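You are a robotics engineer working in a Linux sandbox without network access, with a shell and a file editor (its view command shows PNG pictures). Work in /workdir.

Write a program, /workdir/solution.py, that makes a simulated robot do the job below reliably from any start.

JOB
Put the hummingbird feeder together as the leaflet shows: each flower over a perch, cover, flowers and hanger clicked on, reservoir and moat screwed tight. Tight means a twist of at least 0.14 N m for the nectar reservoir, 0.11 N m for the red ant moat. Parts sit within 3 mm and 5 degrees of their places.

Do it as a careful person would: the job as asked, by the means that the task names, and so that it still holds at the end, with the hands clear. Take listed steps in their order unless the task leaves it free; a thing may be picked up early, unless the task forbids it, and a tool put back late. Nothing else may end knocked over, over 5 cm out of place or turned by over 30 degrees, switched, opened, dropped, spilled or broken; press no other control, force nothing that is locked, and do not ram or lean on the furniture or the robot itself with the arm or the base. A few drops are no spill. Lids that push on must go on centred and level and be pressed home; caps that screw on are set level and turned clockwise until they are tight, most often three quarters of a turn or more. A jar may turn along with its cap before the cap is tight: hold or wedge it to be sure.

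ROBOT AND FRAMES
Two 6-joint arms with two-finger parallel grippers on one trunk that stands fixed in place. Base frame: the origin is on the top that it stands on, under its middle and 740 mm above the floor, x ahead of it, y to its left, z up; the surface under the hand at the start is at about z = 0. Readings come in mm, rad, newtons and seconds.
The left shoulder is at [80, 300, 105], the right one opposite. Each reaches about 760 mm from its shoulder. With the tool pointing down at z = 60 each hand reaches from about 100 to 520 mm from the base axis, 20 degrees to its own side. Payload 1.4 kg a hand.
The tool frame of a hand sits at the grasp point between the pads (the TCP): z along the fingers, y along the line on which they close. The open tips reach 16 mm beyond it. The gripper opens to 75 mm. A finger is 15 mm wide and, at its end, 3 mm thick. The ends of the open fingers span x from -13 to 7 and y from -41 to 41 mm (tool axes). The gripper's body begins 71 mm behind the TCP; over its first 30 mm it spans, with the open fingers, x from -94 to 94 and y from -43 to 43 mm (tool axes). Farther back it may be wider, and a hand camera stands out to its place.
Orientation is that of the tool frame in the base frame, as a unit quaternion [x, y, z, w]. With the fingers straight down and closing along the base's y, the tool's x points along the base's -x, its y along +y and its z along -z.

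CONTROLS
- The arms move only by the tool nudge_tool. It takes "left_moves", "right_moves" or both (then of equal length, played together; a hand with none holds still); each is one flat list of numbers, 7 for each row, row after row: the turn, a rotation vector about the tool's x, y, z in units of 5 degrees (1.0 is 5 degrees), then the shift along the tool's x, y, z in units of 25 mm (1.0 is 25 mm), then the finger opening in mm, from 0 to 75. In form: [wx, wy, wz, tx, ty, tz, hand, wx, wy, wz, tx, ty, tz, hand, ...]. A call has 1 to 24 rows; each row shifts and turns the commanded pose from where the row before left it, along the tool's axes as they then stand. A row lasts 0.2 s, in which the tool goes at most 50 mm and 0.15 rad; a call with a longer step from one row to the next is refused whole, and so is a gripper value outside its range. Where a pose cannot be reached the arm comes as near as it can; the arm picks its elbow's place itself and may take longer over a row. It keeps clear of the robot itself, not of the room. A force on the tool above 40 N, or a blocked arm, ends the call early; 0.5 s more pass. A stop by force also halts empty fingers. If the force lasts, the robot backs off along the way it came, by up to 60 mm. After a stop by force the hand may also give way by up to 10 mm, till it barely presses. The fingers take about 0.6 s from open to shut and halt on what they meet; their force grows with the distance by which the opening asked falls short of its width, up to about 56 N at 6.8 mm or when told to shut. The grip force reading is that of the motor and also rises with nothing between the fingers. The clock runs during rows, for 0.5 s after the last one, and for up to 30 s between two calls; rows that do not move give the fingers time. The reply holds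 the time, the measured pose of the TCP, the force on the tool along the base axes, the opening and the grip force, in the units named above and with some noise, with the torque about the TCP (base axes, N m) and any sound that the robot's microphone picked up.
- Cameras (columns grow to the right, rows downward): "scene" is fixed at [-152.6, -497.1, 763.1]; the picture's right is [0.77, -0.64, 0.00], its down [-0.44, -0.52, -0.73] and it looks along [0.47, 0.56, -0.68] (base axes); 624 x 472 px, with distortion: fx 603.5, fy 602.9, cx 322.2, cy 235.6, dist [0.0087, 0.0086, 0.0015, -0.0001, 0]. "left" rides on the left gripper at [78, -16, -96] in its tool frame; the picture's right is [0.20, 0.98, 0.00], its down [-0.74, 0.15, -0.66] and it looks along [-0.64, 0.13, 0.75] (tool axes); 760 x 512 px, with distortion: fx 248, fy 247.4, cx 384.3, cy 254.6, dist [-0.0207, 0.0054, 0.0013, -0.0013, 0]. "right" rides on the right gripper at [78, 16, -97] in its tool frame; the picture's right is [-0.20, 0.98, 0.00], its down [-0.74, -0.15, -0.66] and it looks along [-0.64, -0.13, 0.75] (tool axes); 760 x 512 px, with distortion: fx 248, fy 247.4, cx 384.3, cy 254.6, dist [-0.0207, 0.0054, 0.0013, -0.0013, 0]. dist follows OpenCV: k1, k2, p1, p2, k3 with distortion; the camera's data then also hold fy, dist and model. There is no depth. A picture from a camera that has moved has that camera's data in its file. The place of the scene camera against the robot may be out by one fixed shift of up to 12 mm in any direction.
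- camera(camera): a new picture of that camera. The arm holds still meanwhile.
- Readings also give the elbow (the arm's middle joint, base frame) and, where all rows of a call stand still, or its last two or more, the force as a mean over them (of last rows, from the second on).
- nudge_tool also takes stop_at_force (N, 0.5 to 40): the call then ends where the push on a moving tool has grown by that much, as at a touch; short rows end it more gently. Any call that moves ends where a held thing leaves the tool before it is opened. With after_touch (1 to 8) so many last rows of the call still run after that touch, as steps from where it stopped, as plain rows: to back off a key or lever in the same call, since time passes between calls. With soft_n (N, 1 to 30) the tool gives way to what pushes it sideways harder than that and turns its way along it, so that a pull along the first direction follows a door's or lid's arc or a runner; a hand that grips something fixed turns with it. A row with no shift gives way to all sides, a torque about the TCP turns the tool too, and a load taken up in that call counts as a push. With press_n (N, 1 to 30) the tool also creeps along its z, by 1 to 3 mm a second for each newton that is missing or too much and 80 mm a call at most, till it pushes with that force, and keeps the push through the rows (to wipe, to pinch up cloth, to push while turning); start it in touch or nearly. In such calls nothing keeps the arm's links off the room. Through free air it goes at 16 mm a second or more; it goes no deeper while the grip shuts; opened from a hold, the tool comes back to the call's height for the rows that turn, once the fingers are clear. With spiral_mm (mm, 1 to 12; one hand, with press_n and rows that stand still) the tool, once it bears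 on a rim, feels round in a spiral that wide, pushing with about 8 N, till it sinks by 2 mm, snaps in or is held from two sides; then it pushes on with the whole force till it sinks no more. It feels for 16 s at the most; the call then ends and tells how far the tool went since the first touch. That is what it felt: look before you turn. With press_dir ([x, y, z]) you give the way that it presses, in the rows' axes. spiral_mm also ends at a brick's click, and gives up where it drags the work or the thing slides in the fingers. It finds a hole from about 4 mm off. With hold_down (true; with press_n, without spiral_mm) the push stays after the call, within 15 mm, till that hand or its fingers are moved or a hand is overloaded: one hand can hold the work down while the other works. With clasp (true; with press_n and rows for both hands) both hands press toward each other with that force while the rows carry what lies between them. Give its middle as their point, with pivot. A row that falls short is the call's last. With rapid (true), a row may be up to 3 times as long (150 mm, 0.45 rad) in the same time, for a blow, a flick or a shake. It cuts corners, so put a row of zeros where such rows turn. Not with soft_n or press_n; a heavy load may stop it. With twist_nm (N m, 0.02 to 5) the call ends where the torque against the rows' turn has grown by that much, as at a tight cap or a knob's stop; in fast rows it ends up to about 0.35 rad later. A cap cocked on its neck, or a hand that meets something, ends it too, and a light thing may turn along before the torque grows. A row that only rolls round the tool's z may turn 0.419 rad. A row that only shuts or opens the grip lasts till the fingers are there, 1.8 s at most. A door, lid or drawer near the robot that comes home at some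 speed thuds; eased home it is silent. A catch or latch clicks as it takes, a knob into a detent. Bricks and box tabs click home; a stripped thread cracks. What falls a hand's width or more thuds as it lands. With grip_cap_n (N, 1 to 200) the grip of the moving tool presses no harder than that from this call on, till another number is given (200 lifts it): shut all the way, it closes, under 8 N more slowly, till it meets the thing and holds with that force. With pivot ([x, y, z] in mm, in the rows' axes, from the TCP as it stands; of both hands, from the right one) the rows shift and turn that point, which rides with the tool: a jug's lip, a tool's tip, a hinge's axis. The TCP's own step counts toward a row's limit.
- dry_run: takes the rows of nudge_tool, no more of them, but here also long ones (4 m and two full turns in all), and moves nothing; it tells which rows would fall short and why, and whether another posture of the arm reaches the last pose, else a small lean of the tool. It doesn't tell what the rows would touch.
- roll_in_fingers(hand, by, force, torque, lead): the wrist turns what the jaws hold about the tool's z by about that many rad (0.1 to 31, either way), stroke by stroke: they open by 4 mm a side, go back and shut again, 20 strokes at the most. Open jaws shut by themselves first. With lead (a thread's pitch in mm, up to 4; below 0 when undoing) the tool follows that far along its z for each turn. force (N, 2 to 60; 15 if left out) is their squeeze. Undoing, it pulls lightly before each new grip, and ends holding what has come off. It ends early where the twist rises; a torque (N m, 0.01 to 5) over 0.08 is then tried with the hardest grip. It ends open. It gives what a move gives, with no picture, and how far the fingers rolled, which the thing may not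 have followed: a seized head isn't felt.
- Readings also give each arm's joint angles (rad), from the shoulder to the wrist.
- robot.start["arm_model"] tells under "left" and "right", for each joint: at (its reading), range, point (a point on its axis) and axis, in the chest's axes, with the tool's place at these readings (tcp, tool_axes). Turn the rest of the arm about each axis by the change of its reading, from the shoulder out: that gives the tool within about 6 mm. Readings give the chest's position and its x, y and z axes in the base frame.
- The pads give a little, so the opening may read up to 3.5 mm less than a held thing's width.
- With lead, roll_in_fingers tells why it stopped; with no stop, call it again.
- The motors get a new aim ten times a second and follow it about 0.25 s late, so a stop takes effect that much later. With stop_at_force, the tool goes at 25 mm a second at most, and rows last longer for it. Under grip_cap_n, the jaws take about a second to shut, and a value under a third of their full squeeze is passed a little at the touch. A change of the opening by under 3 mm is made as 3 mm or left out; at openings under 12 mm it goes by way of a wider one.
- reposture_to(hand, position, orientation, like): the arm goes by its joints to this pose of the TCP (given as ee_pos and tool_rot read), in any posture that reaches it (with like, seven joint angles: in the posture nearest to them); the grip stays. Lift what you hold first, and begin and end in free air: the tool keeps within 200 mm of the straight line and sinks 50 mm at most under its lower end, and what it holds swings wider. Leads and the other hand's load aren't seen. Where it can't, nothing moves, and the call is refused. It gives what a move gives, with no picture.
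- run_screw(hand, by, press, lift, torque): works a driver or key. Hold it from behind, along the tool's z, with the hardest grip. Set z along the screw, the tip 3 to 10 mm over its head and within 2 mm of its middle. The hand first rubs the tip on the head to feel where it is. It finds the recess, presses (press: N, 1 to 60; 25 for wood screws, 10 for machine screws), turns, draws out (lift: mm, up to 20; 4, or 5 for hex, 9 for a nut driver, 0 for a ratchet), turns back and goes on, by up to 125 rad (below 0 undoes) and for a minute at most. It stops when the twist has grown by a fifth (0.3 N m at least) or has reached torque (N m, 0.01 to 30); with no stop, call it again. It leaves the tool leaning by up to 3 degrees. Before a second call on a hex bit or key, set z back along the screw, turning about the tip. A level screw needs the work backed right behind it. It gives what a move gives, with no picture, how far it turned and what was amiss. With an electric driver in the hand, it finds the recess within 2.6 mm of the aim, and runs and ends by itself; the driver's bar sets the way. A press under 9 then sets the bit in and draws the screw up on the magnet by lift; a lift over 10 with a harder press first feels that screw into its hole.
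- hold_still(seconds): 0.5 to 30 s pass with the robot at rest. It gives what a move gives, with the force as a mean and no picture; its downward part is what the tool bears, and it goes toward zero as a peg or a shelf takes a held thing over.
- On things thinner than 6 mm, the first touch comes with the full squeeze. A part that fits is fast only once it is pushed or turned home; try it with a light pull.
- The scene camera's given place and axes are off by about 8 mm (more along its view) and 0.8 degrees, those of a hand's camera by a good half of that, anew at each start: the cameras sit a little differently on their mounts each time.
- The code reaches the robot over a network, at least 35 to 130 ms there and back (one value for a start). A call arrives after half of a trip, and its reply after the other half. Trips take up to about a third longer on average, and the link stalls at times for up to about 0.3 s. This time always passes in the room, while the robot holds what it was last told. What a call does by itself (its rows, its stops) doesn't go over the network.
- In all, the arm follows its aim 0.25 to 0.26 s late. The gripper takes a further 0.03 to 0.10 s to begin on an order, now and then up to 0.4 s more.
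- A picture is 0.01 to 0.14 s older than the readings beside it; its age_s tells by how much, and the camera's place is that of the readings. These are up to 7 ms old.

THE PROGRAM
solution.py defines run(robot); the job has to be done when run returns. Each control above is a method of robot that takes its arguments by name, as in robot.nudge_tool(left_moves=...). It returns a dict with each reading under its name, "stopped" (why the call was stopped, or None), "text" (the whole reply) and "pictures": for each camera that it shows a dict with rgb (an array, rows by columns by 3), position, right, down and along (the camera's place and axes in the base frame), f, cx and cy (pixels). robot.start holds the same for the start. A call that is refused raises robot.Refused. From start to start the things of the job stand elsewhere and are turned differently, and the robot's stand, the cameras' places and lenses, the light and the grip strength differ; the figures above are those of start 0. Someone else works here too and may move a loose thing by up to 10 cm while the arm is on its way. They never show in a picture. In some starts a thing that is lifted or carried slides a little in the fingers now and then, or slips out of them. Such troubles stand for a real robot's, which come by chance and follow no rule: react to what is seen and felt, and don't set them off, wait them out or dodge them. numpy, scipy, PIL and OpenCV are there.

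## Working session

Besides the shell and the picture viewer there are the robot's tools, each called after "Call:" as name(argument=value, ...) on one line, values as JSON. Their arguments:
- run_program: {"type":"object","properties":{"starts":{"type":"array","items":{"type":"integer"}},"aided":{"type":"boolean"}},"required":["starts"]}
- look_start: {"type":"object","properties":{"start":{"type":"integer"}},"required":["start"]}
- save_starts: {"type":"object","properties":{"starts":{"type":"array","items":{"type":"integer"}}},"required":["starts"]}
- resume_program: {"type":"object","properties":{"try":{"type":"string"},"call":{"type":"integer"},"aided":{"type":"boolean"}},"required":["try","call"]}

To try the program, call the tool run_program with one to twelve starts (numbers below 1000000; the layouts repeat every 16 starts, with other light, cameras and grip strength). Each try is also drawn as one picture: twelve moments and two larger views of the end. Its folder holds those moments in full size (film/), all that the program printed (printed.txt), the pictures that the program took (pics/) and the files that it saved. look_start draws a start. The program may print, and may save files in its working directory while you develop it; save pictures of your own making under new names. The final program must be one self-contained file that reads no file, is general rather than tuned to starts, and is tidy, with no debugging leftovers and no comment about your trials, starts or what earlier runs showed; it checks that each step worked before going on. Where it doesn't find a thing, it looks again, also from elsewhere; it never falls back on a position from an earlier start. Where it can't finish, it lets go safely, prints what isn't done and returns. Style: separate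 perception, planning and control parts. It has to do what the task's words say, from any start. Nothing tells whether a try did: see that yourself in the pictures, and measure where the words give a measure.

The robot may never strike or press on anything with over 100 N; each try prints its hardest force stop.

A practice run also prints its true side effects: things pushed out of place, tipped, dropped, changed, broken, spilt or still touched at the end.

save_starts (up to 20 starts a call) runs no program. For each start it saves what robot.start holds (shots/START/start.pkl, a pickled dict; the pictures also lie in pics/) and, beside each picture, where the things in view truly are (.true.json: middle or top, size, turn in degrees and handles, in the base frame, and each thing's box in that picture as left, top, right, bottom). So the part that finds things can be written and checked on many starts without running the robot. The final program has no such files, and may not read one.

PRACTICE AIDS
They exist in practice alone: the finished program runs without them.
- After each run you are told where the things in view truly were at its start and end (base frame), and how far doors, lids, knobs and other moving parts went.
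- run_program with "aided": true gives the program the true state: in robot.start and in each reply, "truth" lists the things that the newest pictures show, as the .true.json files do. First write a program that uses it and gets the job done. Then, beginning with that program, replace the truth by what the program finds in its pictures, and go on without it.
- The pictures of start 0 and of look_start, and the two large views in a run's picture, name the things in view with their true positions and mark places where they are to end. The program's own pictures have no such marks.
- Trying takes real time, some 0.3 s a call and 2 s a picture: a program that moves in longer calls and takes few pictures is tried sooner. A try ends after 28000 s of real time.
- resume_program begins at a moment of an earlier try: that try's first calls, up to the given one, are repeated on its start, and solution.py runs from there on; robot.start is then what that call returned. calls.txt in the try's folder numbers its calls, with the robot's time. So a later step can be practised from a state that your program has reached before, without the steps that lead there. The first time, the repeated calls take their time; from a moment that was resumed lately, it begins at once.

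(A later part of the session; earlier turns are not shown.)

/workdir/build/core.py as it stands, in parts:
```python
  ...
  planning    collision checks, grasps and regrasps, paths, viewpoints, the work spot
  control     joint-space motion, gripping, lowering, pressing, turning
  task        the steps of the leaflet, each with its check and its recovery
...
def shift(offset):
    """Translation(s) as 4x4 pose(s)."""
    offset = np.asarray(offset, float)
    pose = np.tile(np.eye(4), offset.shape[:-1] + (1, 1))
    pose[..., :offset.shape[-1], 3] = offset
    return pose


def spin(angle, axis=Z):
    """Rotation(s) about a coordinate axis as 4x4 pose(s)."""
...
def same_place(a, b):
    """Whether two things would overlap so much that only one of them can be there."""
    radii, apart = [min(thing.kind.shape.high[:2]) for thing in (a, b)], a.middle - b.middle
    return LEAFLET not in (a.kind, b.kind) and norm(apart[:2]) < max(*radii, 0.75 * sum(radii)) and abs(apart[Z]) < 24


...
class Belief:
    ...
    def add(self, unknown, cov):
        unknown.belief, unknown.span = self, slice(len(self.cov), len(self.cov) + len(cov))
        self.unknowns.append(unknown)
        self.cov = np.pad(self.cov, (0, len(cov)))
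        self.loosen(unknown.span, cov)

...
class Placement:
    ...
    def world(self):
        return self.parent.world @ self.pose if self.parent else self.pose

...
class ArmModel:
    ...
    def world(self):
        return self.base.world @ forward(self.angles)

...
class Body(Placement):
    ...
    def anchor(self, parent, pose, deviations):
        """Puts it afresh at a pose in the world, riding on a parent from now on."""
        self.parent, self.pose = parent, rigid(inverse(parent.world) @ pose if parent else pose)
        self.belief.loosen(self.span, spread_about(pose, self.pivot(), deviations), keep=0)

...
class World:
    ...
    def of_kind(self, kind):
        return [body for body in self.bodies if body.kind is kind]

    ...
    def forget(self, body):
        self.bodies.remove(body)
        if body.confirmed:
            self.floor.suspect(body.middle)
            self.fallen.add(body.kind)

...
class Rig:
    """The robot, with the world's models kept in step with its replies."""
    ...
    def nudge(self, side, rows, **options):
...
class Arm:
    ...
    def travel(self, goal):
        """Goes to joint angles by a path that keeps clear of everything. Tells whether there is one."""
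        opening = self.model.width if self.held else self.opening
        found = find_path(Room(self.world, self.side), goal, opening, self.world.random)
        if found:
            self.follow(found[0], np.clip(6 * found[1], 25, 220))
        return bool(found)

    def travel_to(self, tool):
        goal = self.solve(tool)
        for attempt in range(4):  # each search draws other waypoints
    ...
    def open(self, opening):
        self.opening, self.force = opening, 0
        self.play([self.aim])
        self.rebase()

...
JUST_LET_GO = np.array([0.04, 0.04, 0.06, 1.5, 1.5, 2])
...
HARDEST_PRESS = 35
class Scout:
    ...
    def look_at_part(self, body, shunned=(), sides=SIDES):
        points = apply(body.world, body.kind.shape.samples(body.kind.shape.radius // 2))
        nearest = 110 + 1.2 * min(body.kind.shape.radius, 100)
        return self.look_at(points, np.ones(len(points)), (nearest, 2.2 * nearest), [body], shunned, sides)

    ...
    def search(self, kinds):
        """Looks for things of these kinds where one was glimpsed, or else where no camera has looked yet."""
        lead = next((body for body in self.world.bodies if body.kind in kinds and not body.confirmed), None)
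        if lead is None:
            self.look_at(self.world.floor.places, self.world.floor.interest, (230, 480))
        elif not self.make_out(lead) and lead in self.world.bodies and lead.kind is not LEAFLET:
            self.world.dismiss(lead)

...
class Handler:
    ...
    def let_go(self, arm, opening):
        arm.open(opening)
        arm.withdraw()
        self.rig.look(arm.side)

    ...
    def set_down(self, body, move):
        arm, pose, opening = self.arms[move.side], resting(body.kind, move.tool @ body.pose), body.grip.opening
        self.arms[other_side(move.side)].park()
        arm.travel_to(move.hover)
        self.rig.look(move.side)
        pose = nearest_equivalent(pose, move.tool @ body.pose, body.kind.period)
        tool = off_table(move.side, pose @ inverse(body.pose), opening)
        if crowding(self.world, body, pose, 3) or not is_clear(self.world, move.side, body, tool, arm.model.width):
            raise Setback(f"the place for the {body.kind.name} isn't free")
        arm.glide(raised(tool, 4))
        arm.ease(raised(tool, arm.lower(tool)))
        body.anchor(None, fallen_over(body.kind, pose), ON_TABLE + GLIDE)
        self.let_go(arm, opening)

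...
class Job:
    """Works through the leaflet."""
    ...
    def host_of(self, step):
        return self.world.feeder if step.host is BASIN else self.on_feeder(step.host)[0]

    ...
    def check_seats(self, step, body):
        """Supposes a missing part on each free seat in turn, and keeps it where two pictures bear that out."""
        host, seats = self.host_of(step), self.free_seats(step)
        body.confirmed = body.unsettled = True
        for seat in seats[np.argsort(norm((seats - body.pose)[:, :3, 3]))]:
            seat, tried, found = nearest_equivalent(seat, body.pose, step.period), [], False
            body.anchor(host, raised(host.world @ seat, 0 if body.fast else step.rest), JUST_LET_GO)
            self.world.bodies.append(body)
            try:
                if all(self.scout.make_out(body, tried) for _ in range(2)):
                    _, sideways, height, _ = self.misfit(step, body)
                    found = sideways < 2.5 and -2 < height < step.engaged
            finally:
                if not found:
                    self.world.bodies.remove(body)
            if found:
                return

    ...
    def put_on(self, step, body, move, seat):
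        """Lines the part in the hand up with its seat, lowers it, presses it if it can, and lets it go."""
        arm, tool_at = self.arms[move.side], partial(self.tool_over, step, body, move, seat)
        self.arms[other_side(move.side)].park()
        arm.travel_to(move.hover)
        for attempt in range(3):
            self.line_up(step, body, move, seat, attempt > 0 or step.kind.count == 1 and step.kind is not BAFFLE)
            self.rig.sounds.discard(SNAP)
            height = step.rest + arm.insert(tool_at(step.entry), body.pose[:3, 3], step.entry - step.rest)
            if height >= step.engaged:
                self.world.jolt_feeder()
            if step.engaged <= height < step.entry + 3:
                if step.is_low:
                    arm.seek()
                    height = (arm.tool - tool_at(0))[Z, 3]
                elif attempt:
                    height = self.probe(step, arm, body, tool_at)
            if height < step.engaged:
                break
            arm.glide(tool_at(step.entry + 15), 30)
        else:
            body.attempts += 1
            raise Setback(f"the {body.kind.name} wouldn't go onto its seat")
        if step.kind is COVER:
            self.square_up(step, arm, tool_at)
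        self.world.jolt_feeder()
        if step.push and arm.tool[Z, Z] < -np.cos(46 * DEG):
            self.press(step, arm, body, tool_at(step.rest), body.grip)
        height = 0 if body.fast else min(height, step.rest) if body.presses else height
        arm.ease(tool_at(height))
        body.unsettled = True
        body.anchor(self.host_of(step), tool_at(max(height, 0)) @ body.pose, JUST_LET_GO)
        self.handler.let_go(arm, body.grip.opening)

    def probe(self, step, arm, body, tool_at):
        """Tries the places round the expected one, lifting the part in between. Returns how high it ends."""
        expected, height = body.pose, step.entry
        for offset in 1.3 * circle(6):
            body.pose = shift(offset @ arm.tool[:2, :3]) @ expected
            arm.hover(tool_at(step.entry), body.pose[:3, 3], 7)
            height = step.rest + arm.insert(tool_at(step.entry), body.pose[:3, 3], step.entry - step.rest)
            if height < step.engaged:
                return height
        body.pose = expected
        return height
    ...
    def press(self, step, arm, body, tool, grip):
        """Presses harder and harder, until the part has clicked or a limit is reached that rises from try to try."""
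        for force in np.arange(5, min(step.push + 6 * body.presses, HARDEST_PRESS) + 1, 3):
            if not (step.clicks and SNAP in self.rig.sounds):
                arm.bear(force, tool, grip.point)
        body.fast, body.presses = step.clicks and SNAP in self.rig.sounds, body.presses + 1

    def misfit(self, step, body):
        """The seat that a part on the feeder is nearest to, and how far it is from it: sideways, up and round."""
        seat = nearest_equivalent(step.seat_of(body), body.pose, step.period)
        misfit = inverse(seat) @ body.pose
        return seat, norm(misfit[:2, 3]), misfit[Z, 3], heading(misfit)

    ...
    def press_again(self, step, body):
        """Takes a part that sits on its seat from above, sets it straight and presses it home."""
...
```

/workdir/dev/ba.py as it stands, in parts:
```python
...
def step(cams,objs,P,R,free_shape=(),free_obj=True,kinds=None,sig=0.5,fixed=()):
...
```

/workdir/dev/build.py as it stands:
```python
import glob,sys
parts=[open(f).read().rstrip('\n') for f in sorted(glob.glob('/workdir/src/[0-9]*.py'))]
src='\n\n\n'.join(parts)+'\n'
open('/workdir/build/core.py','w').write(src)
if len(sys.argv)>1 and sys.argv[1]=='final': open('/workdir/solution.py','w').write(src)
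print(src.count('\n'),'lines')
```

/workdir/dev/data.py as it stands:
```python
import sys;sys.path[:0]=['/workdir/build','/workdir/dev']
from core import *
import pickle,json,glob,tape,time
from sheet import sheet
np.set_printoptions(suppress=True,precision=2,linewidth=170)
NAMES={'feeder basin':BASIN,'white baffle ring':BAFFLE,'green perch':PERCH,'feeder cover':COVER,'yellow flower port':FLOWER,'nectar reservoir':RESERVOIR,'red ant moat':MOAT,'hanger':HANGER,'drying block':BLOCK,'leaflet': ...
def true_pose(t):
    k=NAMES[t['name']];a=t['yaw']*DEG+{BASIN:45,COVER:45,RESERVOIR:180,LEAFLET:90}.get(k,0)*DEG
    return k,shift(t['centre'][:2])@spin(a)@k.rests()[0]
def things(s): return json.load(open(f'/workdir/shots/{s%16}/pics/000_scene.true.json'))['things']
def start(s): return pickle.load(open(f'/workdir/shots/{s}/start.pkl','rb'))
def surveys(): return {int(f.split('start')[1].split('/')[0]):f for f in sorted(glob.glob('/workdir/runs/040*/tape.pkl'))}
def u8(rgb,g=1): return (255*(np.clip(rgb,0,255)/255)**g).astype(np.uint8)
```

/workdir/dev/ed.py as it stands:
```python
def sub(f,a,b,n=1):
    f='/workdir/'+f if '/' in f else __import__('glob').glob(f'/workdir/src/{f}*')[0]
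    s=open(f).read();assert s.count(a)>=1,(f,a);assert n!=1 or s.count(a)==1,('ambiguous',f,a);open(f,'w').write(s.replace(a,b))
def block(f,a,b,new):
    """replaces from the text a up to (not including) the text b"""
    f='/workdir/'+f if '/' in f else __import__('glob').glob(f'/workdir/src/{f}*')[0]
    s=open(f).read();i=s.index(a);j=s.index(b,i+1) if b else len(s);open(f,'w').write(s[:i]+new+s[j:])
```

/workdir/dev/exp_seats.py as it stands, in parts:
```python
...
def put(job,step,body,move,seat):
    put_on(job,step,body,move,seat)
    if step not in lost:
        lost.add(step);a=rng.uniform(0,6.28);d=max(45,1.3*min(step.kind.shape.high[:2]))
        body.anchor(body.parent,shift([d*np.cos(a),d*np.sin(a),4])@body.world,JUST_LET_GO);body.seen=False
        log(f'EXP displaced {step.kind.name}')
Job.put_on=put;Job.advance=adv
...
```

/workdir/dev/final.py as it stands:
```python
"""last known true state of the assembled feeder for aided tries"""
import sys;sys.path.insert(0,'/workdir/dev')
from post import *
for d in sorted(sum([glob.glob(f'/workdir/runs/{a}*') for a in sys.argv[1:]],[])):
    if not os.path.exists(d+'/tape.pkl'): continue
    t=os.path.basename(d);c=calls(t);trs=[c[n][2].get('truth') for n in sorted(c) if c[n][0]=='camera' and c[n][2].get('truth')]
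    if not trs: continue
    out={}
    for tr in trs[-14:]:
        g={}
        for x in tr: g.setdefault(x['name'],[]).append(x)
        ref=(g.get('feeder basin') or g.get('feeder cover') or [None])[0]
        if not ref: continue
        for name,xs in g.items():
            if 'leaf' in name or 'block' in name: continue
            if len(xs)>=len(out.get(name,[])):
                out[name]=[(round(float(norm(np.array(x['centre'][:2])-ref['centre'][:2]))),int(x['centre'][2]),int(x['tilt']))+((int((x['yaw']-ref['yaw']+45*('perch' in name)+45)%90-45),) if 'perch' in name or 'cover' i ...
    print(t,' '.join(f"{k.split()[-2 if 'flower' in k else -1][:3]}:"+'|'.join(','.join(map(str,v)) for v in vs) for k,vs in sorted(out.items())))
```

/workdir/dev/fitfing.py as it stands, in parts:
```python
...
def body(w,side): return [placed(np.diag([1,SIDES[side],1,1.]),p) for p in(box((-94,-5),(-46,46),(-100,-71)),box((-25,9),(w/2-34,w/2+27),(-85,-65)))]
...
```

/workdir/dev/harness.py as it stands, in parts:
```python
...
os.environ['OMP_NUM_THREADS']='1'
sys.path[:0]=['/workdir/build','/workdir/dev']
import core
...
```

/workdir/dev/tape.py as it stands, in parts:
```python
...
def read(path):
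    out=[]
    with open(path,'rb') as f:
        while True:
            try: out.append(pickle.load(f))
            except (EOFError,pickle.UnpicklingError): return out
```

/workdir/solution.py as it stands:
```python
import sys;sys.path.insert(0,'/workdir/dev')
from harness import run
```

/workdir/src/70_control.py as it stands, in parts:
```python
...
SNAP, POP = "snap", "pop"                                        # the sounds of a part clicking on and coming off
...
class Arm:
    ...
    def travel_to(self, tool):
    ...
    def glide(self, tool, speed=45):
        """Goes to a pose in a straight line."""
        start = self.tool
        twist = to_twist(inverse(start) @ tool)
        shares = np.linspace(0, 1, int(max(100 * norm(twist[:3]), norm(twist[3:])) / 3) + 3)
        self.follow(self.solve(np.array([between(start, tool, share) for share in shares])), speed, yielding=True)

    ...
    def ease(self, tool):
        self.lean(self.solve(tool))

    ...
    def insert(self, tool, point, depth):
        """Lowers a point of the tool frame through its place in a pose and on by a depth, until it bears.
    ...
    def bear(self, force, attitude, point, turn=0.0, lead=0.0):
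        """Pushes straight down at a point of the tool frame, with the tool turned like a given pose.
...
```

```bash
cd /workdir && python3 - <<'E'
import glob,re,collections
late=[];forces=collections.defaultdict(list);again=collections.defaultdict(list);other=collections.Counter()
for f in sorted(glob.glob('runs/0[5-8]*/log.txt')):
    run=f.split('/')[1];L=open(f).read().split('\n');kind=None;inpress=False;F=0;k=0
    for i,l in enumerate(L):
        m=re.search(r' press\((\w+)',l)
        if m: kind=m[1];inpress=True;k=0;continue
        m=re.search(r'press_again\((\w+)',l)
        if m and not run.startswith('087'): again[run].append(m[1][:3]+l.split()[0])
        m=re.search(r'\. [lr] (\d+)r F\[(.*?)\]',l)
        if m:
            if inpress and m[1]=='7': k+=1
            else: inpress=False
            if 'HEARD' in l and 'snap' in l:
                if inpress: forces[kind].append(2+3*k)
                else: late.append((run,l.split()[0],kind,k,m[1],re.sub(r'\s+',' ',L[i-1])[10:40]))
            elif 'HEARD' in l: other[l.split('HEARD')[1]]+=1
print({k:sorted(collections.Counter(v).items()) for k,v in forces.items()})
print(len(late));[print(x) for x in late[-40:]]
print(dict(again));print(other)
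E
```

```text
{'cover': [(17, 12), (20, 58), (23, 14), (26, 2)], 'flower': [(5, 14), (8, 9), (11, 123), (14, 156), (17, 21), (20, 2), (26, 1)], 'hanger': [(14, 33), (17, 43), (20, 1)]}
16
('050_start3', '484', 'flower', 4, '4', ' r 4r F[0.9 0. 5.9] Tz0.02 w26')
('056_start56', '723', 'flower', 5, '4', '. l 4r F[-1.4 -2.1 6.2] Tz-0.0')
('056_start62', '322', 'perch', 4, '2', ' r 4r F[-0.2 -0.1 -0.3] Tz0.01')
('057_start65', '340', 'flower', 3, '2', ' l 4r F[ 0. -1.2 -1.5] Tz-0.03')
('057_start65', '363', 'flower', 0, '2', ' r 4r F[-1.2 -1.1 -1.5] Tz-0.0')
('057_start69', '292', 'flower', 3, '2', ' r 4r F[-0.7 -1.3 -0.9] Tz-0.0')
('059_start87', '281', 'perch', 4, '2', ' r 4r F[-0.4 -1.3 -0.5] Tz-0.0')
('070_start83', '300', None, 0, '6', 'OOK right 0.4s floH[-0.9 1.3 1')
('082_start104', '383', 'flower', 4, '2', ' l 4r F[ 0.6 -0.4 -2. ] Tz0.02')
('082_start111', '368', 'flower', 4, '2', ' r 4r F[-0.9 -0.8 -0.4] Tz0.04')
('086_start200', '389', 'flower', 3, '2', ' l 4r F[-1. 2.9 -1.1] Tz-0.03 ')
('087_start133', '580', 'flower', 10, '2', '. r 4r F[-0.7 -2.1 -1.1] Tz-0.')
('087_start200', '696', 'flower', 10, '2', '. l 4r F[ 0.9 -0.2 -0.8] Tz0.0')
('087_start200', '752', 'flower', 4, '4', '. l 4r F[-0.5 1. 8.2] Tz-0.06 ')
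('088_start138', '459', 'flower', 6, '4', '. r 7r F[ 0.9 -0.6 21.7] Tz-0.')
('088_start200', '498', 'flower', 4, '2', '. r 4r F[-0.7 0.2 -0.4] Tz-0.0')
{'050_start3': ['flo498', 'flo519', 'flo538', 'flo557', 'flo577', 'flo596', 'flo615', 'flo636', 'flo656'], '050_start9': ['han698'], '052_start18': ['per165', 'per181', 'han737', 'han749'], '052_start20': ['han675', 'han685'], '052_start21': ['han649', 'han662'], '052_start23': ['han668', 'han680'], '052_start26': ['han645'], '052_start30': ['han752', 'per773', 'per774'], '054_start32': ['han682'], '054_start33': ['han684'], '054_start35': ['han659'], '054_start38': ['han701'], '054_start40': ['han684'], '054_start43': ['han687', 'han688'], '054_start44': ['han669'], '054_start45': ['han681'], '054_start47': ['han681'], '056_start48': ['han657', 'han661'], '056_start49': ['han666'], '056_start51': ['han673'], '056_start52': ['han630'], '056_start53': ['han664'], '056_start55': ['han672'], '056_start56': ['han1014'], '056_start58': ['han643'], '056_start60': ['han642'], '056_start62': ['han738'], '056_start63': ['han675'], '057_start56': ['han665'], '057_start59': ['han712'], '057_start65': ['han675'], '057_start67': ['flo360', 'han722'], '057_start69': ['han646'], '057_start73': ['han700'], '057_start75': ['han717'], '057_start76': ['han689'], '057_start78': ['han778'], '057_start79': ['han693'], '059_start83': ['han660'], '059_start87': ['han778'], '068_start83': ['han670'], '069_start83': ['han699'], '071_start83': ['flo340', 'flo427', 'flo518'], '072_start101': ['han637'], '072_start103': ['han681'], '072_start90': ['han664'], '072_start92': ['han636'], '072_start94': ['han748'], '072_start95': ['han701'], '072_start97': ['han693'], '072_start99': ['han668', 'han672'], '081_start93': ['han662'], '082_start104': ['han671'],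 '082_start105': ['han693'], '082_start106': ['han683'], '082_start107': ['han749'], '082_start108': ['han644'], '082_start109': ['han663'], '082_start110': ['han767'], '082_start111': ['han667'], '082_start112': ['han726'], '082_start113': ['han671'], '083_start114': ['han749'], '083_start115': ['han665'], '083_start116': ['han713', 'han717'], '083_start117': ['han632'], '083_start118': ['han692'], '083_start119': ['han671'], '083_start120': ['han703'], '083_start121': ['han708'], '083_start123': ['han719'], '083_start124': ['han671'], '083_start126': ['han779'], '083_start128': ['han655'], '086_start200': ['han694'], '088_start133': ['cov153', 'cov176', 'cov196', 'cov217', 'cov238'], '088_start135': ['han762'], '088_start138': ['flo462', 'flo482', 'flo538', 'flo557', 'flo609', 'flo628'], '088_start140': ['han753'], '088_start143': ['cov165', 'cov188', 'cov207', 'cov228'], '088_start200': ['han888']}
Counter({' pop': 2})
```

```bash
cd /workdir && python3 - <<'E'
import sys;sys.path.insert(0,'/workdir/dev')
from ed import *
sub('80','found = sideways < 2.5 and -2 < height < step.engaged','found = sideways < 8 and -2 < height < step.entry + 3')
sub('80','''        arm.travel_to(move.hover)
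        for attempt in range(3):
''','''        arm.travel_to(move.hover)
        self.rig.sounds.discard(SNAP)
        for attempt in range(3):
''')
sub('80','''            self.rig.sounds.discard(SNAP)
            height = step.rest + arm.insert''','''            height = step.rest + arm.insert''')
sub('80','''            if height < step.engaged:
                break
            arm.glide(tool_at(step.entry + 15), 30)
''','''            if self.has_clicked(step, body) or height < step.engaged:
                break
            arm.glide(tool_at(step.entry + 15), 30)
''')
sub('80','''        arm.ease(tool_at(height))
        body.unsettled = True
        body.anchor(self.host_of(step), tool_at(max(height, 0)) @ body.pose, JUST_LET_GO)
        self.handler.let_go(arm, body.grip.opening)
''','''        arm.ease(tool_at(height))
        self.leave(step, arm, body, tool_at(max(height, 0)) @ body.pose, body.grip)

    def has_clicked(self, step, body):
        """Takes a click that was heard as the part's own. Tells whether the part is fast."""
        body.fast |= step.clicks and SNAP in self.rig.sounds
        return body.fast

    def leave(self, step, arm, body, pose, grip):
        """Lets a part go on its host. A click at the very end of a press has only been reported by now."""
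        self.has_clicked(step, body)
        body.unsettled = True
        body.anchor(self.host_of(step), pose, JUST_LET_GO)
        self.handler.let_go(arm, grip.opening)
''')
sub('80','''        for force in np.arange(5, min(step.push + 6 * body.presses, HARDEST_PRESS) + 1, 3):
            if not (step.clicks and SNAP in self.rig.sounds):
                arm.bear(force, tool, grip.point)
        body.fast, body.presses = step.clicks and SNAP in self.rig.sounds, body.presses + 1
''','''        try:
            for force in np.arange(5, min(step.push + 6 * body.presses, HARDEST_PRESS) + 1, 3):
                if not self.has_clicked(step, body):
                    arm.bear(force, tool, grip.point)
        except Setback:  # a stop by force only ends the press
            if body not in self.world.bodies:
                raise
        body.presses += 1
        self.has_clicked(step, body)
''')
sub('80','''        body.unsettled = True
        body.anchor(body.parent, body.world @ spin(turn), JUST_LET_GO)
        self.handler.let_go(arm, grip.opening)
''','''        self.leave(step, arm, body, body.world @ spin(turn), grip)
''')
sub('80','''                body.unsettled = True
                body.anchor(body.parent, body.world, JUST_LET_GO)
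                self.handler.let_go(arm, grip.opening)
                self.scout.look_at_part(body)
''','''                self.leave(step, arm, body, body.world, grip)
                self.scout.look_at_part(body)
''')
E
python3 dev/build.py; f(){ awk -v a=$2 -v b=$3 '$1>=a && $1<=b' runs/$1/log.txt | grep -v " \. [lr] \|travel()\|look_at_part\|== CK\|SETBACK\|approach" | cut -c1-170 | awk '{$2="";print}' | sed 's/  */ /g'; }; f 088_start138 179 190; echo; f 088_start138 280 345; echo; f 088_start200 259 300; grep -n "def ease" -A8 src/70_control.py;  grep -n "def lean" -A14 src/70_control.py
```

```text
3240 lines
179 LOOK right 1.1s lea per4 basF[ 1.6 3.1 -0.2] res2 flo4 flo3 covF per6 perF~[-0. 0.1 -0. ]
179 PRINT Trying again: the perch doesn't show where it was let go.
179 examine(perch perch@[347. -36. 14.]) -> True 0.0s
179 pick() -> [left tilt30 at[ 27. 129. 20.] c2.2 b[] gNone] 1.5s
179 pick() -> [right tilt20 at[ 515. -272. 20.] c2.3 b[] gNone] 6.5s
179 pick() -> [right tilt0 at[336. -26. 21.] c2.1 b[] gNone] 1.4s
179 pick() -> [right tilt0 at[336. -26. 21.] c2.1 b[] gNone] 1.4s
179 take(perch@[345. -35. 10.] [right tilt0 at[336. -26. 21.] c2.1 b[] gNone])
182 LOOK right 1.1s lea flo4 flo4 moa3 res2 dry3 flo4 flo3 han3 covF perF
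182 make_out(perch@[345. -35. 10.])
184 LOOK right 0.9s lea res2 per4 dry3 flo3 han3 covF per7 perF
184 PRINT Trying again: the perch didn't show plainly.
184 pick() -> [left tilt30 at[ 27. 129. 20.] c2.2 b[] gNone] 1.1s
184 pick() -> [right tilt20 at[ 515. -272. 20.] c2.3 b[] gNone] 6.7s
184 pick() -> [left tilt10 at[340. -27. 21.] c2.3 b[] gNone] 3.5s
184 pick() -> [left tilt30 at[ 27. 129. 20.] c2.2 b[] gNone] 1.2s
184 take(perch@[ 36. 129. 10.] [left tilt30 at[ 27. 129. 20.] c2.2 b[] gNone])
187 LOOK left 0.2s per4

282 LOOK right 3.1s perF perF~[1.8 0.4 1.5] covF flo-?
282 examine(perch perch@[222. 102. 14.]) -> True 0.0s
282 pick() -> [right tilt10 at[342. -29. 21.] c5.8 b[] gNone] 3.3s
282 take(perch@[350. -38. 10.] [right tilt10 at[342. -29. 21.] c5.8 b[] gNone])
286 LOOK right 3.8s lea flo3 flo4 perF moa3 res1 dry3 flo2 han3 covF perF flo4
286 make_out(perch@[350. -38. 10.])
288 LOOK right 1.0s lea flo3 flo4 moa3 res1 dry3 flo2 han3 covF per4 perF
288 PRINT Trying again: the perch didn't show plainly.
288 pick() -> [left tilt10 at[341. -33. 21.] c2.6 b[] gNone] 2.5s
288 take(perch@[351. -44. 10.] [left tilt10 at[341. -33. 21.] c2.6 b[] gNone])
291 LOOK left 1.2s lea flo4 moa3 res1 dry3 flo2 han3 covF perF flo4
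291 make_out(perch@[351. -44. 10.])
293 LOOK left 0.9s lea moa3 res1 dry3 flo2 han3 covF per4 perF
293 PRINT Trying again: the perch didn't show plainly.
293 pick() -> [left tilt10 at[341. -33. 21.] c4.1 b[] gNone] 2.3s
293 take(perch@[351. -44. 10.] [left tilt10 at[341. -33. 21.] c4.1 b[] gNone])
295 LOOK left 1.0s lea flo4 moa3 res1 dry3 flo2 han3 covF perF flo4
295 make_out(perch@[351. -44. 10.])
297 LOOK left 0.8s lea flo4 moa3 res1 dry3 flo3 han3 covF per8 perF
297 PRINT Trying again: the perch didn't show plainly.
297 pick() -> [right tilt10 at[348. -32. 21.] c5.1 b[] gNone] 2.5s
297 take(perch@[356. -42. 10.] [right tilt10 at[348. -32. 21.] c5.1 b[] gNone])
300 LOOK right 1.0s flo4 moa3 res1 dry3 flo2 han3 covF perF flo4
300 make_out(perch@[356. -42. 10.])
302 LOOK right 0.8s lea flo4 flo4 moa3 dry3 flo3 han3 covF per4 perF flo4
302 PRINT Trying again: the perch didn't show plainly.
302 pick() -> [right tilt36 at[344. -38. 20.] c5.2 b[] gNone] 11.5s
302 take(perch@[350. -44. 10.] [right tilt36 at[344. -38. 20.] c5.2 b[] gNone])
305 LOOK right 1.7s perF res2 flo3 han3 covF perF flo4
305 PRINT Trying again: the perch isn't where it was.
305 search()
307 LOOK right 2.3s lea perF basF[ 1.1 2.6 -0.1] res1 dry3 flo3 covF perF
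307 search()
309 LOOK left 1.5s lea moa4 basF[ 1.2 2.6 -0.1] res2 dry3 flo3 han3 covF perF flo4
309 search()
311 LOOK left 1.3s lea perF moa4 res2 dry3 flo3 han3 covF perF flo4
311 search()
313 LOOK left 1.0s lea moa4 res2 dry3 flo3 han3 covF perF flo4
313 search()
315 LOOK left 0.7s lea moa4 dry3 flo3 han3 perF
315 search()
317 LOOK right 1.1s lea res2 covF per3
317 check_seats(perch perch@[13. 0. 10.])
317 make_out(perch@[359. 95. 14.])
319 LOOK left 1.2s lea moa4 basF[ 1.2 2.6 -0.1] res2 perF dry3 flo3 han3 covF perF flo4 perF!~
322 LOOK left 1.0s lea res2 perF covF per3 perF!~
324 LOOK left 1.1s lea res2 dry3 flo3 covF perF perF!~
324 PRINT Trying again: no perch in sight.
324 pick() -> [left tilt20 at[242. 375. 21.] c2.2 b[] gNone] 5.1s
324 take(perch@[233. 388. 9.] [left tilt20 at[242. 375. 21.] c2.2 b[] gNone])
327 LOOK left 0.5s basF[ 1. 2.7 -0.1] perF covF per4
330 close() -> 0.0s
332 LOOK left 0.5s basF[ 1. 2.8 -0.1] perF covF perH[0.4 0.7 0.2]
332 place() -> [left tilt21 at[317. 233. 20.] c2.2 b[] gNone] 2.5s
332 set_down(perch@[234. 388. 41.] [left tilt21 at[317. 233. 20.] c2.2 b[] gNone])
335 LOOK left 0.3s res2 perF perH[ 1.2 -0.9 0.8]
339 let_go(32)
342 LOOK left 0.3s res2 perF per3
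342 pick() -> [left tilt0 at[317. 231. 21.] c0.5 b[] gNone] 0.5s
342 take(perch@[311. 220. 10.] [left tilt0 at[317. 231. 21.] c0.5 b[] gNone])

259 LOOK left 0.8s moa6 dry6 flo3 flo5 per3 basF[-3.1 2. -0.2] covF perF~[-1.1 0.7 0. ]
259 PRINT Trying again: the perch doesn't show where it was let go.
259 examine(perch perch@[368. 63. 14.]) -> True 0.0s
259 pick() -> [right tilt0 at[ 243. -172. 21.] c2.1 b[] gNone] 8.5s
259 pick() -> [left tilt20 at[424. 604. 21.] c2.2 b[] gNone] 4.1s
259 pick() -> [left tilt0 at[360. 52. 22.] c2.1 b[] gNone] 1.3s
259 pick() -> [right tilt0 at[ 243. -172. 21.] c2.1 b[] gNone] 8.9s
259 take(perch@[ 231. -178. 9.] [right tilt0 at[ 243. -172. 21.] c2.1 b[] gNone])
262 LOOK right 2.2s res4 per3 basF[-3.1 2. -0.2] covF flo5
265 close() -> 0.0s
267 LOOK right 1.7s flo3 res4 perH[ 0.7 -1.1 0.3] basF[-3. 1.9 -0.2] covF flo5
267 place() -> [right tilt1 at[ 297. -212. 21.] c2.1 b[] gNone] 2.9s
267 set_down(perch@[ 231. -178. 42.] [right tilt1 at[ 297. -212. 21.] c2.1 b[] gNone])
268 PRINT Trying again: the perch slipped out of the fingers.
268 let_go(20.00)
271 LOOK right 0.9s flo3 per3
271 pick() -> [left tilt20 at[424. 604. 21.] c2.2 b[] gNone] 5.5s
271 pick() -> [left tilt0 at[360. 52. 22.] c2.2 b[] gNone] 1.3s
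271 pick() -> [right tilt10 at[ 298. -210. 21.] c1.5 b[] gNone] 1.0s
271 pick() -> [right tilt10 at[ 298. -210. 21.] c1.5 b[] gNone] 1.0s
271 take(perch@[ 289. -203. 10.] [right tilt10 at[ 298. -210. 21.] c1.5 b[] gNone])
274 LOOK right 1.8s lea moa6 dry6 flo5 han8 flo3
274 make_out(perch@[ 289. -203. 10.])
277 LOOK right 0.3s flo3 per3
277 PRINT Trying again: the perch didn't show plainly.
277 pick() -> [left tilt20 at[424. 604. 21.] c2.2 b[] gNone] 5.9s
277 pick() -> [left tilt0 at[360. 52. 22.] c2.2 b[] gNone] 1.4s
277 pick() -> [right tilt30 at[ 296. -209. 20.] c1.6 b[] gNone] 1.0s
277 pick() -> [right tilt30 at[ 296. -209. 20.] c1.6 b[] gNone] 1.0s
277 take(perch@[ 289. -203. 10.] [right tilt30 at[ 296. -209. 20.] c1.6 b[] gNone])
280 LOOK right 1.9s flo5 flo3 covF perF
280 make_out(perch@[ 289. -203. 10.])
282 LOOK right 1.3s lea moa6 dry6 flo3 res4 flo5 flo3 covF per3
282 PRINT Trying again: the perch didn't show plainly.
282 pick() -> [left tilt20 at[424. 604. 21.] c2.2 b[] gNone] 5.7s
282 pick() -> [right tilt0 at[ 299. -212. 21.] c2.1 b[] gNone] 3.8s
282 pick() -> [right tilt0 at[ 299. -212. 21.] c2.1 b[] gNone] 3.9s
282 take(perch@[ 289. -203. 9.] [right tilt0 at[ 299. -212. 21.] c2.1 b[] gNone])
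285 LOOK right 1.7s moa6 flo3 covF per3
287 close() -> 0.0s
289 LOOK right 1.1s moa6 flo3 covF perH[ 0.8 -0.1 0.9]
289 place() -> [right tilt1 at[ 297. -212. 20.] c2.1 b[] gNone] 2.8s
289 set_down(perch@[ 290. -203. 43.] [right tilt1 at[ 297. -212. 20.] c2.1 b[] gNone])
291 LOOK right 0.4s flo3 perH[1.4 0. 0.6]
295 let_go(32)
298 LOOK right 0.6s flo3 per3
298 pick() -> [right tilt20 at[ 299. -212. 21.] c1.6 b[] gNone] 1.1s
298 take(perch@[ 291. -198. 10.] [right tilt20 at[ 299. -212. 21.] c1.6 b[] gNone])
267:    def ease(self, tool):
268-        self.lean(self.solve(tool))
269-
270-    def lower(self, tool):
271-        """Goes down to a pose and a little beyond, until it bears. Returns how high above the pose that is."""
272-        height, beyond = self.tool[Z, 3] - tool[Z, 3], 1.8 + self.give
273-        for asked in np.linspace(height, -beyond, max(int((height + beyond) / 4.5), 0) + 2)[1:]:
274-            self.ease(raised(tool, asked))
275-            height = self.tool[Z, 3] - tool[Z, 3]
262:    def lean(self, q):
263-        """Lets the arm come to near joint angles, or as near as what it touches allows."""
264-        goal, self.force = self.despite_friction([q])[0], 0
265-        self.play(np.linspace(self.aim, goal, 3)[1:], yielding=True)
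266-
267-    def ease(self, tool):
268-        self.lean(self.solve(tool))
269-
270-    def lower(self, tool):
271-        """Goes down to a pose and a little beyond, until it bears. Returns how high above the pose that is."""
272-        height, beyond = self.tool[Z, 3] - tool[Z, 3], 1.8 + self.give
273-        for asked in np.linspace(height, -beyond, max(int((height + beyond) / 4.5), 0) + 2)[1:]:
274-            self.ease(raised(tool, asked))
275-            height = self.tool[Z, 3] - tool[Z, 3]
276-            if height > asked + 1.7 + 0.7 * self.give:
```

```bash
cd /workdir && python3 - <<'E'
import sys;sys.path.insert(0,'/workdir/dev')
from ed import *
sub('80','''            if found:
                return
''','''            if found:
                for double in self.world.of_kind(step.kind):
                    if not double.parent and same_place(double, body):
                        self.world.forget(double)
                return
''')
E
python3 dev/build.py; cat > dev/exp_late.py <<'E'
# reports every click only after the press has ended, and loses each kind's first part after it is let go
put_on=Job.put_on;press=Job.press;nudge=Rig.nudge;lost=set();rng=np.random.default_rng(7);S=dict(pressing=False,held=False)
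def nd(rig,*a,**kw):
    had=SNAP in rig.sounds
    try: return nudge(rig,*a,**kw)
    finally:
        if S['pressing'] and SNAP in rig.sounds and not had: rig.sounds.discard(SNAP);S['held']=True
        elif not S['pressing'] and S['held']: rig.sounds.add(SNAP);S['held']=False;log('EXP late click')
def pr(job,*a):
    S['pressing']=True
    try: press(job,*a)
    finally: S['pressing']=False
def put(job,step,body,move,seat):
    put_on(job,step,body,move,seat)
    if step not in lost:
        lost.add(step);a=rng.uniform(0,6.28);d=max(45,1.3*min(step.kind.shape.high[:2]))
        body.anchor(body.parent,shift([d*np.cos(a),d*np.sin(a),4])@body.world,JUST_LET_GO);body.seen=False
        log(f'EXP displaced {step.kind.name}')
Job.put_on=put;Job.press=pr;Rig.nudge=nd
job.run()
E
echo '{"setbacks":20,"exp":"exp_late.py"}' > dev/limit.json; timeout 500 python3 dev/mock.py 3 2>&1 | tail -5
```

```text
3243 lines
L3 119s calls 540 pics 130 sim 1229s worst (np.float64(11.5), 482, 'right') site [280. -15.] {'travel': 86, 'pick': 22, 'place': 3}
   bas:R0 vR0 baf:R10 >R10 cov:L0 >L0 per:R20 >R20 per:L30 >L30 per:R0 vR0 per:R0 >R0 per:L20 vL20 per:L0 >L0 flo:R0 >R0 flo:R10 >R10 flo:R20 >R19 flo:R30 >R30 res:R15 vR0 res:R32 >R58 topR20 moa:R43 >R43 topR32 han:R15 vR15 han:L33 >L68 topL28
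```

Call:
run_program(starts=[133,138,143,145], aided=true)

```text
start 133: the program ran to its end; ended at 1794 s after 792 calls; force stops 0; side effects: none; picture: runs/089_start133/film.png
truly, at the start (base frame, mm): feeder basin middle [332.0, -14.0, 13.0], turned -94.0 degrees; white baffle ring middle [307.0, 214.0, 9.0], turned 155.0 degrees; green perch middle [495.0, 65.0, 10.0], turned 79.0 degrees; green perch middle [344.0, 437.0, 10.0], turned -78.0 degrees; green perch middle [142.0, -243.0, 10.0], turned -77.0 degrees; green perch middle [259.0, -201.0, 10.0], turned 31.0 degrees; feeder cover middle [497.0, 467.0, 15.0], turned -127.0 degrees; yellow flower port middle [387.0, -356.0, 11.0], turned 127.0 degrees; yellow flower port middle [276.0, -307.0, 11.0], turned -122.0 degrees; yellow flower port middle [497.0, -362.0, 11.0], turned 151.0 degrees; yellow flower port middle [275.0, 115.0, 11.0], turned -108.0 degrees; nectar reservoir middle [452.0, -119.0, 28.0], turned -85.0 degrees; red ant moat middle [584.0, -359.0, 20.0], turned -84.0 degrees; hanger middle [128.0, -62.0, 8.0], turned -92.0 degrees; drying block middle [460.0, -200.0, 13.0], turned -90.0 degrees; leaflet middle [662.0, -18.0, 133.0], turned -91.0 degrees
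truly, at the end (base frame, mm): feeder basin middle [308.0, 8.0, 13.0], turned 165.0 degrees; green perch middle [356.0, -76.0, 14.0], turned -60.0 degrees; green perch middle [259.0, 93.0, 14.0], turned 120.0 degrees; green perch middle [392.0, 57.0, 14.0], turned 30.0 degrees; green perch middle [223.0, -40.0, 14.0], turned -150.0 degrees; feeder cover middle [308.0, 8.0, 34.0], turned 165.0 degrees; yellow flower port middle [265.0, -16.0, 41.0], turned 129.0 degrees; yellow flower port middle [350.0, 33.0, 41.0], turned -109.0 degrees; yellow flower port middle [284.0, 51.0, 41.0], turned 32.0 degrees; yellow flower port middle [332.0, -34.0, 41.0], turned 105.0 degrees; nectar reservoir middle [308.0, 8.0, 107.0], turned 128.0 degrees; red ant moat middle [308.0, 8.0, 189.0], turned -82.0 degrees; hanger middle [308.0, 8.0, 229.0], turned -15.0 degrees; drying block middle [460.0, -200.0, 13.0], turned -90.0 degrees
[78] the baffle doesn't show where it was let go. [169] the perch doesn't show where it was let go. [317] the flower doesn't show where it was let go. [486] the reservoir doesn't show where it was let go. [605] the moat doesn't show where it was let go. [759] the hanger doesn't show where it was let go. [789] The feeder is put together. 
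calls 792 pics 174 clock 1794 real 1671 cpu 304

start 138: the program ran to its end; ended at 1856 s after 811 calls; force stops 1, the hardest at 41 N; side effects: none; picture: runs/089_start138/film.png
truly, at the start (base frame, mm): feeder basin middle [240.0, 62.0, 13.0], turned 75.0 degrees; white baffle ring middle [218.0, 221.0, 9.0], turned -111.0 degrees; green perch middle [231.0, 385.0, 10.0], turned 123.0 degrees; green perch middle [35.0, 125.0, 10.0], turned -9.0 degrees; green perch middle [99.0, 50.0, 10.0], turned 2.0 degrees; green perch middle [508.0, -284.0, 10.0], turned -134.0 degrees; feeder cover middle [414.0, 318.0, 15.0], turned -1.0 degrees; yellow flower port middle [406.0, -5.0, 11.0], turned -14.0 degrees; yellow flower port middle [325.0, -392.0, 11.0], turned 78.0 degrees; yellow flower port middle [227.0, -83.0, 11.0], turned -159.0 degrees; yellow flower port middle [189.0, -332.0, 11.0], turned -126.0 degrees; nectar reservoir middle [460.0, 110.0, 29.0], turned 167.0 degrees; red ant moat middle [297.0, -271.0, 20.0], turned -36.0 degrees; hanger middle [284.0, -166.0, 8.0], turned 142.0 degrees; drying block middle [410.0, -150.0, 13.0], turned -90.0 degrees; leaflet middle [614.0, 20.0, 133.0], turned -90.0 degrees
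truly, at the end (base frame, mm): feeder basin middle [250.0, 31.0, 13.0], turned -27.0 degrees; green perch middle [281.0, -62.0, 14.0], turned -72.0 degrees; green perch middle [343.0, 61.0, 14.0], turned 18.0 degrees; feeder cover middle [250.0, 31.0, 34.0], turned 153.0 degrees; nectar reservoir middle [250.0, 31.0, 107.0], turned -54.0 degrees; red ant moat middle [250.0, 31.0, 189.0], turned 9.0 degrees; hanger middle [250.0, 31.0, 229.0], turned -158.0 degrees; drying block middle [410.0, -150.0, 13.0], turned -90.0 degrees
[87] the baffle doesn't show where it was let go. [135] the cover doesn't show where it was let go. [203] the perch isn't where it was. [388] the flower doesn't show where it was let go. [520] the reservoir doesn't show where it was let go. [634] the moat doesn't show where it was let go. [778] the hanger doesn't show where it was let go. [809] The feeder is put together. 
calls 811 pics 179 clock 1856 real 1731 cpu 363

start 143: the program ran to its end; ended at 2048 s after 845 calls; force stops 0; side effects: none; picture: runs/089_start143/film.png
truly, at the start (base frame, mm): feeder basin middle [267.0, 96.0, 13.0], turned -41.0 degrees; white baffle ring middle [407.0, 454.0, 9.0], turned 14.0 degrees; green perch middle [142.0, 341.0, 10.0], turned -167.0 degrees; green perch middle [212.0, 365.0, 10.0], turned -64.0 degrees; green perch middle [209.0, -238.0, 10.0], turned 158.0 degrees; green perch middle [476.0, -274.0, 10.0], turned -180.0 degrees; feeder cover middle [455.0, 310.0, 15.0], turned -96.0 degrees; yellow flower port middle [471.0, -192.0, 11.0], turned -86.0 degrees; yellow flower port middle [448.0, 193.0, 11.0], turned -119.0 degrees; yellow flower port middle [203.0, -53.0, 11.0], turned -64.0 degrees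; nectar reservoir middle [259.0, -147.0, 29.0], turned 78.0 degrees; red ant moat middle [345.0, -352.0, 20.0], turned 105.0 degrees; hanger middle [238.0, 256.0, 8.0], turned -84.0 degrees; drying block middle [460.0, -100.0, 13.0], turned -90.0 degrees; leaflet middle [668.0, 62.0, 133.0], turned -90.0 degrees
truly, at the end (base frame, mm): feeder basin middle [298.0, 60.0, 13.0], turned -95.0 degrees; green perch middle [373.0, 123.0, 14.0], turned 40.0 degrees; green perch middle [361.0, -15.0, 14.0], turned -50.0 degrees; green perch middle [235.0, 134.0, 14.0], turned 130.0 degrees; feeder cover middle [298.0, 60.0, 34.0], turned -4.0 degrees; yellow flower port middle [261.0, 27.0, 41.0], turned -163.0 degrees; yellow flower port middle [330.0, 23.0, 41.0], turned 125.0 degrees; yellow flower port middle [335.0, 92.0, 41.0], turned -79.0 degrees; yellow flower port middle [266.0, 96.0, 41.0], turned 27.0 degrees; nectar reservoir middle [298.0, 60.0, 107.0], turned -10.0 degrees; red ant moat middle [298.0, 60.0, 189.0], turned 169.0 degrees; hanger middle [298.0, 60.0, 229.0], turned 106.0 degrees; drying block middle [460.0, -100.0, 13.0], turned -90.0 degrees
[87] the baffle doesn't show where it was let go. [179] the perch doesn't show where it was let go. [385] the flower doesn't show where it was let go. [523] the reservoir doesn't show where it was let go. [639] the moat doesn't show where it was let go. [814] the hanger doesn't show where it was let go. [843] The feeder is put together. 
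calls 845 pics 190 clock 2048 real 1894 cpu 414

start 145: the program ran to its end; ended at 1958 s after 822 calls; force stops 0; side effects: none; picture: runs/089_start145/film.png
truly, at the start (base frame, mm): feeder basin middle [371.0, 39.0, 13.0], turned 85.0 degrees; white baffle ring middle [202.0, 350.0, 9.0], turned 52.0 degrees; green perch middle [262.0, 474.0, 10.0], turned 130.0 degrees; green perch middle [197.0, 209.0, 10.0], turned -141.0 degrees; green perch middle [276.0, -252.0, 10.0], turned -179.0 degrees; green perch middle [293.0, -110.0, 10.0], turned 149.0 degrees; feeder cover middle [357.0, 274.0, 15.0], turned 6.0 degrees; yellow flower port middle [423.0, 160.0, 11.0], turned -155.0 degrees; yellow flower port middle [115.0, -177.0, 11.0], turned 41.0 degrees; yellow flower port middle [471.0, -306.0, 11.0], turned 128.0 degrees; yellow flower port middle [231.0, 132.0, 11.0], turned 110.0 degrees; nectar reservoir middle [402.0, -343.0, 28.0], turned -103.0 degrees; red ant moat middle [481.0, -220.0, 20.0], turned -100.0 degrees; hanger middle [483.0, 250.0, 8.0], turned -97.0 degrees; drying block middle [460.0, -100.0, 13.0], turned -90.0 degrees; leaflet middle [664.0, 70.0, 133.0], turned -90.0 degrees
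truly, at the end (base frame, mm): feeder basin middle [286.0, 47.0, 13.0], turned -24.0 degrees; green perch middle [377.0, 82.0, 14.0], turned 21.0 degrees; green perch middle [251.0, 139.0, 14.0], turned 111.0 degrees; green perch middle [320.0, -44.0, 14.0], turned -69.0 degrees; green perch middle [194.0, 13.0, 14.0], turned -159.0 degrees; feeder cover middle [286.0, 47.0, 34.0], turned 156.0 degrees; yellow flower port middle [303.0, 1.0, 41.0], turned 87.0 degrees; yellow flower port middle [331.0, 65.0, 41.0], turned 40.0 degrees; yellow flower port middle [240.0, 30.0, 41.0], turned 84.0 degrees; yellow flower port middle [268.0, 93.0, 41.0], turned -115.0 degrees; nectar reservoir middle [286.0, 47.0, 107.0], turned -19.0 degrees; red ant moat middle [286.0, 47.0, 189.0], turned -74.0 degrees; hanger middle [286.0, 47.0, 229.0], turned 83.0 degrees; drying block middle [460.0, -100.0, 13.0], turned -90.0 degrees
[80] the baffle doesn't show where it was let go. [131] the cover doesn't show where it was let go. [174] the perch doesn't show where it was let go. [383] the flower doesn't show where it was let go. [512] the reservoir doesn't show where it was let go. [626] the moat doesn't show where it was let go. [791] the hanger doesn't show where it was let go. [820] The feeder is put together. 
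calls 822 pics 181 clock 1958 real 1772 cpu 351
```

```bash
cd /workdir && for r in runs/089_*; do echo $r late $(grep -c "EXP late" $r/log.txt) again $(grep -c "press_again(" $r/log.txt); done; grep -B4 -A8 "force on the tool" runs/089_start138/log.txt | cut -c1-150; python3 dev/final.py 089 2>&1 | tail -12
```

```text
runs/089_start133 late 6 again 1
runs/089_start138 late 6 again 1
runs/089_start143 late 6 again 1
runs/089_start145 late 6 again 1
 115    278     . l 7r F[-0.4  0.3 24.4] Tz-0.06 w36.3 z43.8
 116    280     . l 7r F[ 1.1 -1.3 26.8] Tz-0.01 w36.3 z41.4
 117    282     . l 7r F[-0.7  0.7 30.7] Tz-0.05 w36.3 z40.2
 118    284     . l 7r F[-2.3  0.6 35.7] Tz-0.03 w36.3 z39.3
 119    286     . l 7r F[-2.7  2.2 14.7] Tz-0.01 w36.3 z46.1 STOP stopped in row 7 (left hand): the force on the tool passed its limit at 41 N (the re
 120    287    . l 4r F[-2.9  2.8 10.3] Tz-0.11 w36.3 z46.7
 120    287  EXP late click
 120    287  let_go(58)
 121    289     . l 3r F[-2.8  2.2  9.4] Tz-0.05 w58.2 z46.7
 122    291     . l 8r F[ 1.2 -2.7  0.3] Tz0.01 w58.4 z85.8
 123    291   LOOK left 0.9s per3 covF~[-0.  0.1 -0.8] moa0 dry1 flo2 han1
 123    291 EXP displaced cover
 123    291 == CK a cover
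089_start133 bas:0,13,0 cov:0,34,0,0 per:97,14,3,0|98,14,3,0|97,14,3,0|98,14,3,0 han:0,229,0 res:0,107,0 moa:0,189,0 rin:1,13,0 flo:49,41,0|49,41,0|49,41,0|48,41,0
089_start138 bas:0,13,0 cov:0,34,0,0 per:97,14,3,0|98,14,3,0|98,14,3,0|98,14,3,0 han:0,229,0 res:0,107,0 moa:0,189,0 rin:1,13,0 flo:49,41,0|49,41,0|48,41,0|48,41,0
089_start143 bas:0,13,0 cov:0,34,0,1 per:98,14,3,0|98,14,3,0|98,14,3,0|97,14,3,0 han:0,229,0 res:0,107,0 moa:0,189,0 rin:1,13,0 flo:50,41,0|49,41,0|49,41,0|48,41,0
089_start145 bas:0,13,0 cov:0,34,0,0 per:97,14,3,0|98,14,3,0|97,14,3,0|98,14,3,0 han:0,229,0 res:0,107,0 moa:0,189,0 rin:0,13,0 flo:49,41,0|48,41,0|49,41,0|49,41,0
```

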